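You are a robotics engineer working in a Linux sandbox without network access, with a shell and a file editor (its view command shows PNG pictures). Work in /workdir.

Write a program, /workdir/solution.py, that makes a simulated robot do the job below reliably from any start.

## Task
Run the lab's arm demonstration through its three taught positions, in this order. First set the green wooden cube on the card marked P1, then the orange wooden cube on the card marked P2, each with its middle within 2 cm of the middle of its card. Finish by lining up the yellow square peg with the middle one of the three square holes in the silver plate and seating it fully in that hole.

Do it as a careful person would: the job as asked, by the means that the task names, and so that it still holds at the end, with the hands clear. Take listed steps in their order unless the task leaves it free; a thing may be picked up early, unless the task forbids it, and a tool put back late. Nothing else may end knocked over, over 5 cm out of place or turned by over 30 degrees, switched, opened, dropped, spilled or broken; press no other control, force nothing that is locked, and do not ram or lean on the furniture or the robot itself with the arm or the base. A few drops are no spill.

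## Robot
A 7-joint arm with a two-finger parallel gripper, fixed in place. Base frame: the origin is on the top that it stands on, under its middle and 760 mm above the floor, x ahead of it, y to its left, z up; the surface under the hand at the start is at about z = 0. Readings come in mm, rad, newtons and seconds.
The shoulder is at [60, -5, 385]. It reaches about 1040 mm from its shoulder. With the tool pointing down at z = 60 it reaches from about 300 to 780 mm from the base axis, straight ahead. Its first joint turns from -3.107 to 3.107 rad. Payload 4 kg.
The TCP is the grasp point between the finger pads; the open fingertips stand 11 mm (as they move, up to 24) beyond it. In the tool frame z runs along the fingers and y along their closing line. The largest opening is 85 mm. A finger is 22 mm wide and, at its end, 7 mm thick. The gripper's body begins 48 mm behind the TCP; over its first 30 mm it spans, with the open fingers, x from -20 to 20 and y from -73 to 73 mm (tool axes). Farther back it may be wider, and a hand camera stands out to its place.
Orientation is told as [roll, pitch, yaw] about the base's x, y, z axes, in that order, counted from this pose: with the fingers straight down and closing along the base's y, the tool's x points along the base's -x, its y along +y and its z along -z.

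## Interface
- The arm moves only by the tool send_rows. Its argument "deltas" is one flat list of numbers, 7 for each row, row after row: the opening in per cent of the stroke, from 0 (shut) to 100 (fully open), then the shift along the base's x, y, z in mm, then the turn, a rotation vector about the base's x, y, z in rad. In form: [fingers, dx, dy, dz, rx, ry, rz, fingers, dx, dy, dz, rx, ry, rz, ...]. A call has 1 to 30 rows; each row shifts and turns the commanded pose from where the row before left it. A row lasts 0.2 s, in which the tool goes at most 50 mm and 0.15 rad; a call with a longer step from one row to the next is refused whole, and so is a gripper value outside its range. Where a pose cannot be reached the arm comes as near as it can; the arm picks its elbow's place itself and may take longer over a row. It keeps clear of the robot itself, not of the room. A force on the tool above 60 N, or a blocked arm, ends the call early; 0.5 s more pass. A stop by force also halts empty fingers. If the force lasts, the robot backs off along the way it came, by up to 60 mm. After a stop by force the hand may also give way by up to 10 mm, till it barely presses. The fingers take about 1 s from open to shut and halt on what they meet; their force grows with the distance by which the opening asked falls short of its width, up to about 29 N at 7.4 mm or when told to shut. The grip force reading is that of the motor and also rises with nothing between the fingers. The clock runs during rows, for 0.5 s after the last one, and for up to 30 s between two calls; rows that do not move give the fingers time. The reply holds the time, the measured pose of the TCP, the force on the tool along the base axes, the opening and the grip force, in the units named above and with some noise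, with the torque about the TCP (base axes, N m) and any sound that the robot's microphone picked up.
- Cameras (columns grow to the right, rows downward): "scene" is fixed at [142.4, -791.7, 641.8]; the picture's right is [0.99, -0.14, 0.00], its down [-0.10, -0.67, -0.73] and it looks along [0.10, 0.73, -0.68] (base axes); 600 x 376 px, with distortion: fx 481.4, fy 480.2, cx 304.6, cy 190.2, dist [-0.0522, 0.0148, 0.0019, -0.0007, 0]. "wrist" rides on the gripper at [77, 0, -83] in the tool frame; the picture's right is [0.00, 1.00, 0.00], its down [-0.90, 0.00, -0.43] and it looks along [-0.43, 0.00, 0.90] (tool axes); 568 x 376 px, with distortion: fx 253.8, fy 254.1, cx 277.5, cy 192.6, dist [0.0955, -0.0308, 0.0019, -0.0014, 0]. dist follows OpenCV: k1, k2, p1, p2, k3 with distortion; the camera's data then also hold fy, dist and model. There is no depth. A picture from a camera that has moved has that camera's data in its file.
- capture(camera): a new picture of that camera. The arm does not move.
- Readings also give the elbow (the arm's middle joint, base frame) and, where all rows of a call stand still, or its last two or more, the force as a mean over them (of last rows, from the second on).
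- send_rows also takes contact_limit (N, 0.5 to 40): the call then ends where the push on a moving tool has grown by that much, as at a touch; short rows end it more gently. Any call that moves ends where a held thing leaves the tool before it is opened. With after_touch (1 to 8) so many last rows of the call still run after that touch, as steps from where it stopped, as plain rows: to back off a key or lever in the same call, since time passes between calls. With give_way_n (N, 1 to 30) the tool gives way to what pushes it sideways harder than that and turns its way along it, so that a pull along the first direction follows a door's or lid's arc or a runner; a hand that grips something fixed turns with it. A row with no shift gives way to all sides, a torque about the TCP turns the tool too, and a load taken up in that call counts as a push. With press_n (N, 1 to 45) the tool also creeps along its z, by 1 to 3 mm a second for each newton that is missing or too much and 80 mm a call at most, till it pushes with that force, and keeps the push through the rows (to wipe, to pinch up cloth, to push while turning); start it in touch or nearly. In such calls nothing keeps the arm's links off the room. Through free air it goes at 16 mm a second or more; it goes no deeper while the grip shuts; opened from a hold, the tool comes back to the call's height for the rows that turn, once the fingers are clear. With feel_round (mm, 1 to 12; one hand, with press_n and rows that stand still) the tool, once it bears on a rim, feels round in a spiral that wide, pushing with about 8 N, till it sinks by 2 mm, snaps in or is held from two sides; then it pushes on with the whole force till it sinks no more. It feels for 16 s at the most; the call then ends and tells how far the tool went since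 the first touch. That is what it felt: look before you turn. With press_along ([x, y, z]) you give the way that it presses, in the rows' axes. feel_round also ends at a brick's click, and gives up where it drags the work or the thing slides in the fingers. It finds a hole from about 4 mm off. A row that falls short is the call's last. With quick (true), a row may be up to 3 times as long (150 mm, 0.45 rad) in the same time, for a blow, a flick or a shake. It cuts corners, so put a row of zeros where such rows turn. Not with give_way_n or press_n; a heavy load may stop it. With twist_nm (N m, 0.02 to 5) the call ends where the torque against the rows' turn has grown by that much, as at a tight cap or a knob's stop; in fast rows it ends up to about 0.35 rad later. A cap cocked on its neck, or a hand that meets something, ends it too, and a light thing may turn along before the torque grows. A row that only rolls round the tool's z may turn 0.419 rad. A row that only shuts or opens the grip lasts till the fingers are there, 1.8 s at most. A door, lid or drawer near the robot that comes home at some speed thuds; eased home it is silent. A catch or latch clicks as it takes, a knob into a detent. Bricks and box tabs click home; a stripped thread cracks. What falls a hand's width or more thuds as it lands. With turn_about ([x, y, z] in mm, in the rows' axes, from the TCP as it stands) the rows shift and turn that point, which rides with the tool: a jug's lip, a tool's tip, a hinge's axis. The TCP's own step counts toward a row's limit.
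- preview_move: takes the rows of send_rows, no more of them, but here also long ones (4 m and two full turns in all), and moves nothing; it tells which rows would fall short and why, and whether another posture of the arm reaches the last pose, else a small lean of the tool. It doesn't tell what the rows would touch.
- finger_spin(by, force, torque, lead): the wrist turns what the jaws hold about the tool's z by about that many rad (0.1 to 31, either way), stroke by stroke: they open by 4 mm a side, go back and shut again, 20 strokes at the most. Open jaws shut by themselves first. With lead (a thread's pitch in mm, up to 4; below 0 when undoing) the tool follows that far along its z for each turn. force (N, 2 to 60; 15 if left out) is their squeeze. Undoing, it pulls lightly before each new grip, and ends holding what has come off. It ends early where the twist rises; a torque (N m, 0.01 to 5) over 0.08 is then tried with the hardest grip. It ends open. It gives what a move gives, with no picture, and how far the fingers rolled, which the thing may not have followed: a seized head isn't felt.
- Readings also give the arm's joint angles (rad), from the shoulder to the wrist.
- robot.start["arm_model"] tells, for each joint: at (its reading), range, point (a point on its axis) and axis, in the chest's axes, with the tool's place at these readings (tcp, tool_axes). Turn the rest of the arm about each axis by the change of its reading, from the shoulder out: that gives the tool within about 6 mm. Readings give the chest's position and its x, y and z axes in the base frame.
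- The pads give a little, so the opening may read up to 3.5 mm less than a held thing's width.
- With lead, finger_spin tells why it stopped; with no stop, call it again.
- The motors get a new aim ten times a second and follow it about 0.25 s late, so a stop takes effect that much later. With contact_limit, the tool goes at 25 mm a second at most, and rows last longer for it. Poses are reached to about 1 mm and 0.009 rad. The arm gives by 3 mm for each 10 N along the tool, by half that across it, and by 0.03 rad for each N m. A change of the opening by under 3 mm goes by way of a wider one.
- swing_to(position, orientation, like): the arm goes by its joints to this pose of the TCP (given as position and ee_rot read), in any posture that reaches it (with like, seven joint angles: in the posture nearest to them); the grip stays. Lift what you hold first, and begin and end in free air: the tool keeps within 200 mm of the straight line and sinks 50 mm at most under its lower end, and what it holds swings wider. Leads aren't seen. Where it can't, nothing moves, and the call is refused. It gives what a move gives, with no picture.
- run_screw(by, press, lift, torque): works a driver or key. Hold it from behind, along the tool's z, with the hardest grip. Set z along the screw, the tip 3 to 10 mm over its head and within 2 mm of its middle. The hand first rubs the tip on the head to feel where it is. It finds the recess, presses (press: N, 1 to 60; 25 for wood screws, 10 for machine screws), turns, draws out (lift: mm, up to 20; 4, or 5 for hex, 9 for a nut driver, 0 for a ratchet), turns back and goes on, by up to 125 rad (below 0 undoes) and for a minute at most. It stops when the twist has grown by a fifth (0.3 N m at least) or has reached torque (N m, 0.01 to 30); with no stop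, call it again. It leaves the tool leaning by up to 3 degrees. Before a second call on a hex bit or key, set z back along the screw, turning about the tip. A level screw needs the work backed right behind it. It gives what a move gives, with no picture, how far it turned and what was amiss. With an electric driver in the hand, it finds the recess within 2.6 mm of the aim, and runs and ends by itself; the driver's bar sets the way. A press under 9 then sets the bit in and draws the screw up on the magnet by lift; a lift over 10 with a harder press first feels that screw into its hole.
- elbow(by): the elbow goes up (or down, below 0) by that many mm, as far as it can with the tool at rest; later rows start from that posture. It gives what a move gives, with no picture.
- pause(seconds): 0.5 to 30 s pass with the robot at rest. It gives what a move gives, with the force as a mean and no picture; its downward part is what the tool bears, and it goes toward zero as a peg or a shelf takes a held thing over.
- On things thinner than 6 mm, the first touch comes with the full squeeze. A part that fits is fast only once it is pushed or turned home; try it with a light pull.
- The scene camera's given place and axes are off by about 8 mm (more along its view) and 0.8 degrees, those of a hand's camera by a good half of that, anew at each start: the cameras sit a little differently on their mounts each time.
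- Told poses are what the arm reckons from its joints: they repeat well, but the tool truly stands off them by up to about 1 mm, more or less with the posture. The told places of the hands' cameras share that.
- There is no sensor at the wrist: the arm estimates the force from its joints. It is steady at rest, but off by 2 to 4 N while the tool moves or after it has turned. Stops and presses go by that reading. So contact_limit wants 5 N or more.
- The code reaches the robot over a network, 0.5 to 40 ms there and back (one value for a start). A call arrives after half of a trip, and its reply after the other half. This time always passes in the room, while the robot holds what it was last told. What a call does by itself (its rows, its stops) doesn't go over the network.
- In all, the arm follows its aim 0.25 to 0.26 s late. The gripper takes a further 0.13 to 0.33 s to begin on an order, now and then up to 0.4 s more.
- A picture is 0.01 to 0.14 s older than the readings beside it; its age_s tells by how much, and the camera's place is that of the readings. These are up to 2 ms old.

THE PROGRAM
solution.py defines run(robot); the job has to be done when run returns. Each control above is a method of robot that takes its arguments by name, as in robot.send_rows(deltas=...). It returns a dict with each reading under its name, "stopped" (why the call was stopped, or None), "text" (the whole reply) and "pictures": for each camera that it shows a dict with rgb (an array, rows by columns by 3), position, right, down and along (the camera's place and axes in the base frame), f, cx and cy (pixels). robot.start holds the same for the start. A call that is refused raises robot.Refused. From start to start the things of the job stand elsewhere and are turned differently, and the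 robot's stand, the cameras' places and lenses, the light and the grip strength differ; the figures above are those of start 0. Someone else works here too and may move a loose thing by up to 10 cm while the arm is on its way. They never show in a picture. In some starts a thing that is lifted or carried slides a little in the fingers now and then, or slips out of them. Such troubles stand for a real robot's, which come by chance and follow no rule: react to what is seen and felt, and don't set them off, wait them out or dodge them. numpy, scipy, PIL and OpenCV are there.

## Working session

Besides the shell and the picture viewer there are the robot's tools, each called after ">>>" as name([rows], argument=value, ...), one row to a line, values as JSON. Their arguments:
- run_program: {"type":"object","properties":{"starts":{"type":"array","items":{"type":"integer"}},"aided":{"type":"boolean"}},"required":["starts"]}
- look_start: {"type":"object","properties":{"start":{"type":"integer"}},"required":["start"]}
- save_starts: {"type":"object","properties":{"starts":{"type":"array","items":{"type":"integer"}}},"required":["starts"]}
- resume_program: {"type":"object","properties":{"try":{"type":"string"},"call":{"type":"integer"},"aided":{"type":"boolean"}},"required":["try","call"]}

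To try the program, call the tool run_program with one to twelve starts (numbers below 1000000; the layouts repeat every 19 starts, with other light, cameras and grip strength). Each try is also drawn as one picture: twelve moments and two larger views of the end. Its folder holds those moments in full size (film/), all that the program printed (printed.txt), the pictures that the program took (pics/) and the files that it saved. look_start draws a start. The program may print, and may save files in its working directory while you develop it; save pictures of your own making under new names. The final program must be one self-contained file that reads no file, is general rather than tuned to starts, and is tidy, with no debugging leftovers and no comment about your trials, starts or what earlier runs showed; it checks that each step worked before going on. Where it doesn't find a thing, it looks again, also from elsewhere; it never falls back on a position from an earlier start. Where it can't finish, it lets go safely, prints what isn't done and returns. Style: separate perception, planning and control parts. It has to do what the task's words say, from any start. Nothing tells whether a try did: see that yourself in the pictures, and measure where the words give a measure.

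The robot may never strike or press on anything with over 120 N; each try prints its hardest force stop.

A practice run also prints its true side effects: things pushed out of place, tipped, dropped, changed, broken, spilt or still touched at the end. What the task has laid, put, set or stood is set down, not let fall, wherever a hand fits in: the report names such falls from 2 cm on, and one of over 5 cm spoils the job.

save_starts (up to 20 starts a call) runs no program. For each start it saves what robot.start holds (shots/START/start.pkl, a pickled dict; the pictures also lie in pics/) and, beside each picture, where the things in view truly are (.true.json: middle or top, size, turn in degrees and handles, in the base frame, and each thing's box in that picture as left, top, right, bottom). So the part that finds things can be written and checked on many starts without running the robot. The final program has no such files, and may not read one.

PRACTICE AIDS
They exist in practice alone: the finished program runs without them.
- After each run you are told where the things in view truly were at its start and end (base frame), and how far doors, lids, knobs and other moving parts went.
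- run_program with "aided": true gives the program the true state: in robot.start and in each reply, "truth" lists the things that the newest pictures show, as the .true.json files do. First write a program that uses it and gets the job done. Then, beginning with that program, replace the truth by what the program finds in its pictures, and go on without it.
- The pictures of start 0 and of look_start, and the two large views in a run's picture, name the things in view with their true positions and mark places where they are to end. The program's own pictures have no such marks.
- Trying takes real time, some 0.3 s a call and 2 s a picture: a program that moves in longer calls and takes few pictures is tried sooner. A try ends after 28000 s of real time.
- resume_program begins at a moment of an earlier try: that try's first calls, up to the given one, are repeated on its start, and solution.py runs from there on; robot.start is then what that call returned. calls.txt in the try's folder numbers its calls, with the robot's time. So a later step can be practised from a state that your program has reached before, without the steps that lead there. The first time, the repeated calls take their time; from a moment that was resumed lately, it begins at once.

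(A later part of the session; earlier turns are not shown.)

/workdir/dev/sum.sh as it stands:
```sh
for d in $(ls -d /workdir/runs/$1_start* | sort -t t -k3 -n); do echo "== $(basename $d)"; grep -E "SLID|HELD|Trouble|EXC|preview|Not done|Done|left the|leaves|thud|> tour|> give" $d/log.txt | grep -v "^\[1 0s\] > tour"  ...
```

>>> run_program(starts=[0,1,3,4,5,6,7], aided=true)

```text
start 0: the program ran to its end; ended at 138 s after 106 calls; force stops 0; side effects: none; picture: runs/012_start0/film.png
truly, at the start (base frame, mm): wooden cube middle [192.0, -57.0, 20.0], turned -145.0 degrees; first taught point top [74.0, -265.0, 0.0], turned -45.0 degrees; wooden cube middle [302.0, -323.0, 20.0], turned -85.0 degrees; second taught point top [145.0, -336.0, 0.0], turned -45.0 degrees; square peg middle [375.0, -355.0, 38.0], turned 116.0 degrees; medium square hole top [280.0, -421.0, 6.0], turned -45.0 degrees; square peg middle [494.0, -305.0, 38.0], turned -40.0 degrees; square peg middle [395.0, -206.0, 38.0], turned -54.0 degrees; cross screwdriver middle [678.0, -263.0, 15.0], turned -25.0 degrees; power supply case middle [726.0, -32.0, 105.0], turned -45.0 degrees; hex key middle [579.0, -341.0, 3.0], turned 35.0 degrees; teaching arm upper jaw middle [782.0, -145.0, 101.0], slid to 0.0 (shut 0.0, open 11.0); teaching arm wrist middle [842.0, -205.0, 149.0], turned to -0.0 degrees (shut -5.0, open 80.0); teaching arm lower jaw middle [803.0, -166.0, 69.0], slid to -0.0 (shut 0.0, open 11.0); console power switch middle [519.0, -548.0, 61.0], turned to 0.0 degrees (shut 0.0, open 90.0)
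truly, at the end (base frame, mm): wooden cube middle [74.0, -266.0, 20.0], turned -135.0 degrees; first taught point top [74.0, -265.0, 0.0], turned -45.0 degrees; wooden cube middle [144.0, -334.0, 20.0], turned -135.0 degrees; second taught point top [145.0, -336.0, 0.0], turned -45.0 degrees; square peg middle [280.0, -421.0, 44.0], turned 45.0 degrees; medium square hole top [280.0, -421.0, 6.0], turned -45.0 degrees; square peg middle [395.0, -206.0, 38.0], turned -54.0 degrees; square peg middle [494.0, -305.0, 38.0], turned -40.0 degrees; console power switch middle [519.0, -548.0, 61.0], turned to 0.0 degrees (shut 0.0, open 90.0)
truly, parts that move: teaching arm upper jaw slides from 0 (shut) to 11 (open) mm: 0 at the start, 0 to 0 on the way, 0 at the end; teaching arm wrist turns from -5 (shut) to 80 (open) degrees: -0 at the start, -0 to -0 on the way, -0 at the end; teaching arm lower jaw slides from 0 (shut) to 11 (open) mm: -0 at the start, -0 to -0 on the way, -0 at the end; console power switch turns from 0 (shut) to 90 (open) degrees: 0 at the start, 0 to 0 on the way, 0 at the end; servo button slides from 0 (shut) to 4 (open) mm: -0 at the start, -0 to -0 on the way, -0 at the end; joint selector turns from -68 (shut) to 68 (open) degrees: -67.5 at the start, -67.5 to -67.5 on the way, -67.5 at the end

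start 1: the program ran to its end; ended at 153 s after 104 calls; force stops 0; side effects: none; picture: runs/012_start1/film.png
truly, at the start (base frame, mm): wooden cube middle [161.0, -70.0, 20.0], turned -171.0 degrees; first taught point top [74.0, -265.0, 0.0], turned -45.0 degrees; wooden cube middle [349.0, -221.0, 20.0], turned 168.0 degrees; second taught point top [145.0, -336.0, 0.0], turned -45.0 degrees; square peg middle [236.0, -298.0, 38.0], turned -84.0 degrees; medium square hole top [280.0, -421.0, 6.0], turned -45.0 degrees; square peg middle [262.0, -241.0, 38.0], turned -54.0 degrees
truly, at the end (base frame, mm): wooden cube middle [75.0, -265.0, 20.0], turned -180.0 degrees; first taught point top [74.0, -265.0, 0.0], turned -45.0 degrees; wooden cube middle [146.0, -337.0, 20.0], turned 165.0 degrees; second taught point top [145.0, -336.0, 0.0], turned -45.0 degrees; square peg middle [280.0, -421.0, 44.0], turned -135.0 degrees; medium square hole top [280.0, -421.0, 6.0], turned -45.0 degrees; square peg middle [262.0, -241.0, 38.0], turned -54.0 degrees; square peg middle [361.0, -340.0, 38.0], turned -40.0 degrees; hex key middle [446.0, -375.0, 3.0], turned 35.0 degrees; servo button middle [465.0, -595.0, 54.0], slid to -0.0 (shut 0.0, open 4.0); cross screwdriver middle [545.0, -297.0, 15.0], turned -25.0 degrees; console power switch middle [519.0, -548.0, 61.0], turned to 0.0 degrees (shut 0.0, open 90.0)
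truly, parts that move: servo button slides from 0 (shut) to 4 (open) mm: -0 at the start, -0 to -0 on the way, -0 at the end; console power switch turns from 0 (shut) to 90 (open) degrees: 0 at the start, 0 to 0 on the way, 0 at the end; upright button slides from 0 (shut) to 4 (open) mm: -0 at the start, -0 to -0 on the way, -0 at the end; joint selector turns from -68 (shut) to 68 (open) degrees: -67.5 at the start, -67.5 to -67.5 on the way, -67.5 at the end; run button slides from 0 (shut) to 4 (open) mm: -0 at the start, -0 to -0 on the way, -0 at the end

start 3: the program ran to its end; ended at 139 s after 104 calls; force stops 0; side effects: none; picture: runs/012_start3/film.png
truly, at the start (base frame, mm): wooden cube middle [103.0, -153.0, 20.0], turned 95.0 degrees; first taught point top [110.0, -230.0, 0.0], turned -45.0 degrees; wooden cube middle [295.0, -216.0, 20.0], turned 12.0 degrees; second taught point top [180.0, -300.0, 0.0], turned -45.0 degrees; square peg middle [446.0, -295.0, 38.0], turned -172.0 degrees; medium square hole top [316.0, -386.0, 6.0], turned -45.0 degrees
truly, at the end (base frame, mm): wooden cube middle [111.0, -231.0, 20.0], turned 135.0 degrees; first taught point top [110.0, -230.0, 0.0], turned -45.0 degrees; wooden cube middle [181.0, -302.0, 20.0], turned 45.0 degrees; second taught point top [180.0, -300.0, 0.0], turned -45.0 degrees; square peg middle [316.0, -386.0, 44.0], turned -135.0 degrees; medium square hole top [316.0, -386.0, 6.0], turned -45.0 degrees; square peg middle [434.0, -167.0, 38.0], turned -54.0 degrees; square peg middle [533.0, -266.0, 38.0], turned -40.0 degrees; servo button middle [501.0, -560.0, 54.0], slid to -0.0 (shut 0.0, open 4.0); console power switch middle [555.0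, -513.0, 61.0], turned to 0.0 degrees (shut 0.0, open 90.0)
truly, parts that move: servo button slides from 0 (shut) to 4 (open) mm: -0 at the start, -0 to -0 on the way, -0 at the end; console power switch turns from 0 (shut) to 90 (open) degrees: 0 at the start, 0 to 0 on the way, 0 at the end; upright button slides from 0 (shut) to 4 (open) mm: -0 at the start, -0 to -0 on the way, -0 at the end; joint selector turns from -68 (shut) to 68 (open) degrees: -67.5 at the start, -67.5 to -67.5 on the way, -67.5 at the end; run button slides from 0 (shut) to 4 (open) mm: -0 at the start, -0 to -0 on the way, -0 at the end

start 4: the program ran to its end; ended at 196 s after 143 calls; force stops 0; side effects: none; picture: runs/012_start4/film.png
truly, at the start (base frame, mm): wooden cube middle [241.0, -74.0, 20.0], turned -6.0 degrees; first taught point top [74.0, -265.0, 0.0], turned -45.0 degrees; wooden cube middle [292.0, -189.0, 20.0], turned -129.0 degrees; second taught point top [145.0, -336.0, 0.0], turned -45.0 degrees; square peg middle [233.0, -315.0, 38.0], turned -127.0 degrees; medium square hole top [280.0, -421.0, 6.0], turned -45.0 degrees; cross screwdriver middle [547.0, -300.0, 15.0], turned -25.0 degrees; square peg middle [363.0, -342.0, 38.0], turned -40.0 degrees; hex key middle [448.0, -378.0, 3.0], turned 35.0 degrees; teaching arm upper jaw middle [782.0, -146.0, 101.0], slid to 0.0 (shut 0.0, open 11.0); power supply case middle [726.0, -33.0, 105.0], turned -45.0 degrees; teaching arm wrist middle [842.0, -206.0, 149.0], turned to -0.0 degrees (shut -5.0, open 80.0); square peg middle [264.0, -243.0, 38.0], turned -54.0 degrees; teaching arm lower jaw middle [803.0, -166.0, 69.0], slid to -0.0 (shut 0.0, open 11.0); console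 power switch middle [519.0, -549.0, 61.0], turned to 0.0 degrees (shut 0.0, open 90.0); bolt middle [711.0, -468.0, 23.0], turned -45.0 degrees
truly, at the end (base frame, mm): wooden cube middle [74.0, -266.0, 20.0], turned -45.0 degrees; first taught point top [74.0, -265.0, 0.0], turned -45.0 degrees; wooden cube middle [145.0, -335.0, 20.0], turned -135.0 degrees; second taught point top [145.0, -336.0, 0.0], turned -45.0 degrees; square peg middle [280.0, -422.0, 44.0], turned -135.0 degrees; medium square hole top [280.0, -421.0, 6.0], turned -45.0 degrees; square peg middle [264.0, -243.0, 38.0], turned -54.0 degrees; square peg middle [363.0, -342.0, 38.0], turned -40.0 degrees; hex key middle [448.0, -378.0, 3.0], turned 35.0 degrees; servo button middle [465.0, -595.0, 54.0], slid to -0.0 (shut 0.0, open 4.0); cross screwdriver middle [547.0, -300.0, 15.0], turned -25.0 degrees; console power switch middle [519.0, -549.0, 61.0], turned to 0.0 degrees (shut 0.0, open 90.0)
truly, parts that move: teaching arm upper jaw slides from 0 (shut) to 11 (open) mm: 0 at the start, 0 to 0 on the way, 0 at the end; teaching arm wrist turns from -5 (shut) to 80 (open) degrees: -0 at the start, -0 to -0 on the way, -0 at the end; teaching arm lower jaw slides from 0 (shut) to 11 (open) mm: -0 at the start, -0 to -0 on the way, -0 at the end; console power switch turns from 0 (shut) to 90 (open) degrees: 0 at the start, 0 to 0 on the way, 0 at the end; servo button slides from 0 (shut) to 4 (open) mm: -0 at the start, -0 to -0 on the way, -0 at the end; upright button slides from 0 (shut) to 4 (open) mm: -0 at the start, -0 to -0 on the way, -0 at the end; joint selector turns from -68 (shut) to 68 (open) degrees: -67.5 at the start, -67.5 to -67.5 on the way, -67.5 at the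 end; run button slides from 0 (shut) to 4 (open) mm: -0 at the start, -0 to -0 on the way, -0 at the end

start 5: the program ran to its end; ended at 131 s after 98 calls; force stops 0; side effects: none; picture: runs/012_start5/film.png
truly, at the start (base frame, mm): wooden cube middle [146.0, -230.0, 20.0], turned 45.0 degrees; first taught point top [74.0, -265.0, 0.0], turned -45.0 degrees; wooden cube middle [329.0, -194.0, 20.0], turned 42.0 degrees; second taught point top [145.0, -336.0, 0.0], turned -45.0 degrees; square peg middle [351.0, -319.0, 38.0], turned -59.0 degrees; medium square hole top [280.0, -421.0, 6.0], turned -45.0 degrees; square peg middle [429.0, -172.0, 38.0], turned -54.0 degrees; square peg middle [528.0, -271.0, 38.0], turned -40.0 degrees; power supply case middle [726.0, -32.0, 105.0], turned -45.0 degrees; teaching arm upper jaw middle [782.0, -145.0, 101.0], slid to 0.0 (shut 0.0, open 11.0); hex key middle [612.0, -307.0, 3.0], turned 35.0 degrees; cross screwdriver middle [711.0, -229.0, 15.0], turned -25.0 degrees; teaching arm wrist middle [842.0, -205.0, 149.0], turned to -0.0 degrees (shut -5.0, open 80.0); teaching arm lower jaw middle [803.0, -166.0, 69.0], slid to -0.0 (shut 0.0, open 11.0); console power switch middle [519.0, -548.0, 61.0], turned to 0.0 degrees (shut 0.0, open 90.0)
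truly, at the end (base frame, mm): wooden cube middle [76.0, -265.0, 20.0], turned 45.0 degrees; first taught point top [74.0, -265.0, 0.0], turned -45.0 degrees; wooden cube middle [146.0, -336.0, 20.0], turned 45.0 degrees; second taught point top [145.0, -336.0, 0.0], turned -45.0 degrees; square peg middle [280.0, -421.0, 44.0], turned -135.0 degrees; medium square hole top [280.0, -421.0, 6.0], turned -45.0 degrees; square peg middle [429.0, -172.0, 38.0], turned -54.0 degrees; square peg middle [528.0, -271.0, 38.0], turned -40.0 degrees; servo button middle [465.0, -595.0, 54.0], slid to -0.0 (shut 0.0, open 4.0); console power switch middle [519.0, -548.0, 61.0], turned to 0.0 degrees (shut 0.0, open 90.0)
truly, parts that move: teaching arm upper jaw slides from 0 (shut) to 11 (open) mm: 0 at the start, 0 to 0 on the way, 0 at the end; teaching arm wrist turns from -5 (shut) to 80 (open) degrees: -0 at the start, -0 to -0 on the way, -0 at the end; teaching arm lower jaw slides from 0 (shut) to 11 (open) mm: -0 at the start, -0 to -0 on the way, -0 at the end; console power switch turns from 0 (shut) to 90 (open) degrees: 0 at the start, 0 to 0 on the way, 0 at the end; servo button slides from 0 (shut) to 4 (open) mm: -0 at the start, -0 to -0 on the way, -0 at the end; upright button slides from 0 (shut) to 4 (open) mm: -0 at the start, -0 to -0 on the way, -0 at the end; joint selector turns from -68 (shut) to 68 (open) degrees: -67.5 at the start, -67.5 to -67.5 on the way, -67.5 at the end

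start 6: the program ran to its end; ended at 156 s after 115 calls; force stops 0; side effects: none; picture: runs/012_start6/film.png
truly, at the start (base frame, mm): wooden cube middle [213.0, -84.0, 20.0], turned 4.0 degrees; first taught point top [74.0, -265.0, 0.0], turned -45.0 degrees; wooden cube middle [422.0, -274.0, 20.0], turned 63.0 degrees; second taught point top [145.0, -336.0, 0.0], turned -45.0 degrees; square peg middle [383.0, -363.0, 38.0], turned 15.0 degrees; medium square hole top [280.0, -421.0, 6.0], turned -45.0 degrees; square peg middle [332.0, -311.0, 38.0], turned -54.0 degrees; square peg middle [431.0, -410.0, 38.0], turned -40.0 degrees; servo button middle [465.0, -595.0, 54.0], slid to -0.0 (shut 0.0, open 4.0)
truly, at the end (base frame, mm): wooden cube middle [75.0, -266.0, 20.0], turned -45.0 degrees; first taught point top [74.0, -265.0, 0.0], turned -45.0 degrees; wooden cube middle [145.0, -336.0, 20.0], turned 135.0 degrees; second taught point top [145.0, -336.0, 0.0], turned -45.0 degrees; square peg middle [280.0, -422.0, 44.0], turned -45.0 degrees; medium square hole top [280.0, -421.0, 6.0], turned -45.0 degrees; square peg middle [332.0, -311.0, 38.0], turned -54.0 degrees; square peg middle [431.0, -410.0, 38.0], turned -40.0 degrees; servo button middle [465.0, -595.0, 54.0], slid to -0.0 (shut 0.0, open 4.0); console power switch middle [519.0, -549.0, 61.0], turned to 0.0 degrees (shut 0.0, open 90.0); hex key middle [516.0, -445.0, 3.0], turned 35.0 degrees
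truly, parts that move: servo button slides from 0 (shut) to 4 (open) mm: -0 at the start, -0 to -0 on the way, -0 at the end; console power switch turns from 0 (shut) to 90 (open) degrees: 0 at the start, 0 to 0 on the way, 0 at the end; upright button slides from 0 (shut) to 4 (open) mm: -0 at the start, -0 to -0 on the way, -0 at the end; joint selector turns from -68 (shut) to 68 (open) degrees: -67.5 at the start, -67.5 to -67.5 on the way, -67.5 at the end; teaching arm upper jaw slides from 0 (shut) to 11 (open) mm: 0 at the start, 0 to 0 on the way, 0 at the end; run button slides from 0 (shut) to 4 (open) mm: -0 at the start, -0 to -0 on the way, -0 at the end; jog minus button slides from 0 (shut) to 4 (open) mm: -0 at the start, -0 to -0 on the way, -0 at the end

start 7: the program ran to its end; ended at 166 s after 109 calls; force stops 0; side effects: none; picture: runs/012_start7/film.png
truly, at the start (base frame, mm): wooden cube middle [169.0, 71.0, 20.0], turned -42.0 degrees; first taught point top [145.0, -194.0, 0.0], turned -45.0 degrees; wooden cube middle [390.0, -131.0, 20.0], turned -62.0 degrees; second taught point top [216.0, -265.0, 0.0], turned -45.0 degrees; square peg middle [279.0, -256.0, 38.0], turned -46.0 degrees; medium square hole top [351.0, -351.0, 6.0], turned -45.0 degrees; servo button middle [536.0, -524.0, 54.0], slid to -0.0 (shut 0.0, open 4.0); square peg middle [410.0, -247.0, 38.0], turned -40.0 degrees; console power switch middle [590.0, -478.0, 61.0], turned to 0.0 degrees (shut 0.0, open 90.0); upright button middle [572.0, -561.0, 54.0], slid to -0.0 (shut 0.0, open 4.0); marker pen middle [425.0, -707.0, 9.0], turned -45.0 degrees; square peg middle [311.0, -148.0, 38.0], turned -54.0 degrees; hex key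 middle [495.0, -283.0, 3.0], turned 35.0 degrees; marker pen middle [368.0, -764.0, 9.0], turned -45.0 degrees; run button middle [608.0, -597.0, 54.0], slid to -0.0 (shut 0.0, open 4.0); joint selector middle [639.0, -532.0, 61.0], turned to -67.5 degrees (shut -68.0, open 68.0)
truly, at the end (base frame, mm): wooden cube middle [146.0, -194.0, 20.0], turned -135.0 degrees; first taught point top [145.0, -194.0, 0.0], turned -45.0 degrees; wooden cube middle [217.0, -264.0, 20.0], turned -44.0 degrees; second taught point top [216.0, -265.0, 0.0], turned -45.0 degrees; square peg middle [351.0, -351.0, 44.0], turned -45.0 degrees; medium square hole top [351.0, -351.0, 6.0], turned -45.0 degrees; square peg middle [311.0, -148.0, 38.0], turned -54.0 degrees; square peg middle [410.0, -247.0, 38.0], turned -40.0 degrees; hex key middle [495.0, -283.0, 3.0], turned 35.0 degrees; cross screwdriver middle [594.0, -205.0, 15.0], turned -25.0 degrees; servo button middle [536.0, -524.0, 54.0], slid to -0.0 (shut 0.0, open 4.0); console power switch middle [590.0, -478.0, 61.0], turned to 0.0 degrees (shut 0.0, open 90.0)
truly, parts that move: servo button slides from 0 (shut) to 4 (open) mm: -0 at the start, -0 to -0 on the way, -0 at the end; console power switch turns from 0 (shut) to 90 (open) degrees: 0 at the start, 0 to 0 on the way, 0 at the end; upright button slides from 0 (shut) to 4 (open) mm: -0 at the start, -0 to -0 on the way, -0 at the end; run button slides from 0 (shut) to 4 (open) mm: -0 at the start, -0 to -0 on the way, -0 at the end; joint selector turns from -68 (shut) to 68 (open) degrees: -67.5 at the start, -67.5 to -67.5 on the way, -67.5 at the end; flywheel guard turns from 0 (shut) to 92 (open) degrees: -0 at the start, -0 to -0 on the way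, -0 at the end; flywheel turns from 0 (shut) to 360 (open) degrees: 0 at the start, 0 to 0 on the way, 0 at the end; rig speed dial turns from -50 (shut) to 50 (open) degrees: -50 at the start, -50 to -50 on the way, -50 at the end
```

```bash
sh /workdir/dev/sum.sh 012
```

```text
== 012_start0
[33 49s] SLID [ 8.5 -1.2 23.9] change [ 9.4 -0.6 14.1] 0.0 world [  76.9 -265.8   19.5] bottom -0.5
[66 89s] SLID [-6.2 -0.5 19.1] change [-0.1  0.2 12.8] 0.0 world [ 144.5 -335.4   19.7] bottom -0.4
[106 138s] Done: both cubes are on their cards and the peg is seated.
== 012_start1
[104 153s] Done: both cubes are on their cards and the peg is seated.
== 012_start3
[104 139s] Done: both cubes are on their cards and the peg is seated.
== 012_start4
[60 86s] SLID [-0.2  0.2 10.9] change [0.4 0.2 4.6] 0.0 world [ 227.4 -277.5  115.3] bottom 95.2
[62 90s]       ! 9 [144.1, -336.2, 130.6] [0.002, 0.004, 0.777] 0.0 [0.9, 0.5, -1.1] heard: thud stopped in row 9: the held thing left the tool; the c
[62 90s] Trouble: the block has left the fingers
[101 141s] Trouble: the block has left the fingers
[143 195s] Done: both cubes are on their cards and the peg is seated.
== 012_start5
[98 130s] Done: both cubes are on their cards and the peg is seated.
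== 012_start6
[33 49s] SLID [-0.3  1.   9.4] change [ 0.2  0.  -1. ] -3.0 world [ 113.7 -246.5   36.7] bottom 15.7
[36 51s] SLID [-0.5  1.  10.4] change [-0.2 -0.   1. ] 3.8 world [  73.3 -265.6   35.9] bottom 14.6
[115 154s] Done: both cubes are on their cards and the peg is seated.
== 012_start7
[109 166s] Done: both cubes are on their cards and the peg is seated.
```

```bash
cd /workdir; wc -l src/*.py; cat src/p0_head.py src/p1_geometry.py
```

```text
   49 src/p0_head.py
  133 src/p1_geometry.py
  527 src/p2_perception.py
  352 src/p3_planning.py
  134 src/p4_control.py
  323 src/p5_task.py
 1518 total
"""Arm demonstration: green cube on card P1, orange cube on card P2, yellow peg in the middle hole.

Lengths are in mm and angles in rad, in the robot's base frame, where the table top is z = 0.
The parts of this file are geometry, perception, planning, control and the task itself.
"""
import itertools
from contextlib import suppress
from dataclasses import dataclass, replace
from functools import cached_property, lru_cache

import cv2
import numpy as np
from scipy import ndimage
from scipy.optimize import least_squares
from scipy.spatial.transform import Rotation

GREEN, ORANGE, YELLOW = "green cube", "orange cube", "yellow peg"
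PLATE = "silver plate"

# The loose wooden blocks: the range of hue in degrees, and the size when standing.
BLOCKS = {
    GREEN: ((110, 160), (40, 40, 40)),
    ORANGE: ((13, 34), (40, 40, 40)),
    YELLOW: ((34, 66), (30, 30, 75)),
    "red peg": ((-15, 12), (24, 24, 75)),
    "blue peg": ((200, 245), (36, 36, 75)),
}
EDGE_ROUNDING = 0.8

# The cards: a dark square frame round lettering, given as pen strokes from the card's middle.
CARD_FRAME = 33.5
LETTER_P = [[(-15, -9), (-15, 8.7), (-6, 8.7), (-2.5, 7), (-1.5, 4), (-2.5, 1), (-6, -1), (-15, -1)]]
CARD_STROKES = {
    "P1": LETTER_P + [[(4.5, 6), (10.5, 9), (10.5, -8.5)], [(4.5, -8.5), (16, -8.5)]],
    "P2": LETTER_P + [[(4.5, 5.5), (6, 8.3), (10, 9.3), (13.5, 8.3), (15, 5), (13, 1), (6, -5), (4.5, -8.5),
                       (16, -8.5)]],
}

# The plate, from its middle: four dark screws, and three holes as (place along it, width).
PLATE_SIZE = (180, 80, 28)
PLATE_SCREWS = (82, 31, 28.6)
PLATE_HOLES = ((-58, 24.5), (-4, 30.5), (56, 36.5))
HOLE_FLOOR = 6.0


# Keep-out zones round the bench's fixed equipment, as ranges along, across and up from the plate.
EQUIPMENT = (((-790, -85), (560, 610), (0, 500)),  # whiteboard
             ((-960, -692), (-5, 265), (0, 80)),  # motor test rig
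             ((200, 475), (-25, 195), (0, 75)))  # teach console

# ---------------------------------------------------------------------------------------------
# Geometry
# ---------------------------------------------------------------------------------------------

UP = np.array([0.0, 0.0, 1.0])
TOOL_DOWN = np.diag([-1.0, 1.0, -1.0])
CORNERS = np.array(list(itertools.product((-1.0, 1.0), repeat=3)))
QUADRANTS = np.array([(1.0, 1.0), (-1.0, 1.0), (-1.0, -1.0), (1.0, -1.0)])


def wrap(angle, period=2 * np.pi):
    return (angle + period / 2) % period - period / 2


def level(angle):
    """The horizontal unit vector at this angle."""
    return np.array([np.cos(angle), np.sin(angle), 0.0])


def about_z(angle):
    c, s = np.cos(angle), np.sin(angle)
    return np.array([[c, -s, 0.0], [s, c, 0.0], [0.0, 0.0, 1.0]])


def about_y(angle):
    c, s = np.cos(angle), np.sin(angle)
    return np.array([[c, 0.0, s], [0.0, 1.0, 0.0], [-s, 0.0, c]])


def flat_distance(a, b):
    return float(np.hypot(a[0] - b[0], a[1] - b[1]))


def rectangle(spot, half_x, half_y, z):
    """The four corners of a level rectangle at spot = (x, y, yaw)."""
    corners = np.c_[QUADRANTS * (half_x, half_y), np.full(4, z)]
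    return corners @ about_z(spot[2]).T + (spot[0], spot[1], 0.0)


@dataclass(frozen=True, eq=False)
class Pose:
    """A tool pose with a level closing line. The hand camera looks toward the heading, which is
    never wrapped, and the fingers lean that way by the pitch."""
    position: np.ndarray
    heading: float
    pitch: float = 0.0

    @cached_property
    def axes(self):
        return about_z(self.heading) @ about_y(-self.pitch) @ TOOL_DOWN

    def shifted(self, shift):
        return replace(self, position=self.position + shift)

    def backed_off(self, distance):
        return self.shifted(-distance * self.axes[:, 2])

    def at_height(self, z):
        return self.shifted((z - self.position[2]) * UP)

    def toward(self, other, part):
        return Pose(self.position + part * (other.position - self.position),
                    self.heading + part * (other.heading - self.heading),
                    self.pitch + part * (other.pitch - self.pitch))

    def turn_to(self, other):
        return float(np.hypot(other.heading - self.heading, other.pitch - self.pitch))


@dataclass(frozen=True, eq=False)
class Box:
    centre: np.ndarray
    axes: np.ndarray
    half: np.ndarray

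    @staticmethod
    def resting(spot, size, floor=0.0):
        return Box(np.array([spot[0], spot[1], floor + size[2] / 2]), about_z(spot[2]), np.array(size) / 2)

    @staticmethod
    def spanning(*ranges):
        ranges = np.array(ranges, float)
        return Box(ranges.mean(axis=1), np.eye(3), np.abs(ranges[:, 1] - ranges[:, 0]) / 2)

    @property
    def corners(self):
        return self.centre + (CORNERS * self.half) @ self.axes.T

    @property
    def yaw(self):
        return float(np.arctan2(self.axes[1, 0], self.axes[0, 0]))

    @property
    def bottom(self):
        return float(self.centre[2] - np.abs(self.axes[2]) @ self.half)

    @property
    def top(self):
        return float(self.centre[2] + np.abs(self.axes[2]) @ self.half)

    def grown(self, margin):
        return replace(self, half=self.half + margin)

    def seen_from(self, position, axes):
        """This box in the frame that has the given position and axes."""
        return Box((self.centre - position) @ axes, axes.T @ self.axes, self.half)

    def carried_by(self, position, axes):
        """This box, given in the frame that has the given position and axes, in the base frame."""
        return Box(position + axes @ self.centre, axes @ self.axes, self.half)


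def stack(boxes):
    return tuple(np.array([getattr(box, field) for box in boxes]) for field in ("centre", "axes", "half"))


def gaps(first, second):
    """The gap between each pair from two stacks of boxes, by separating axes; below 0 they overlap."""
    (centre_a, axes_a, half_a), (centre_b, axes_b, half_b) = first, second
    a, b = half_a[:, None, :, None], half_b[None, :, None, :]
    turn = axes_a.transpose(0, 2, 1)[:, None] @ axes_b[None]
    shift = ((centre_b[None] - centre_a[:, None]) @ axes_a)[..., None]
    size = np.abs(turn)
    faces_a = np.abs(shift[..., 0]) - a[..., 0] - (size * b).sum(axis=3)
    faces_b = np.abs((shift * turn).sum(axis=2)) - b[:, :, 0] - (size * a).sum(axis=2)
    i, j = [1, 2, 0], [2, 0, 1]
    edges = (np.abs(shift[:, :, j] * turn[:, :, i] - shift[:, :, i] * turn[:, :, j])
             - a[:, :, i] * size[:, :, j] - a[:, :, j] * size[:, :, i]
             - b[..., i] * size[..., j] - b[..., j] * size[..., i])
    edges = np.where(size < 0.99, edges / np.sqrt(np.maximum(1 - size ** 2, 0.01)), -np.inf)
    return np.maximum(np.maximum(faces_a, faces_b).max(axis=2), edges.max(axis=(2, 3)))
```

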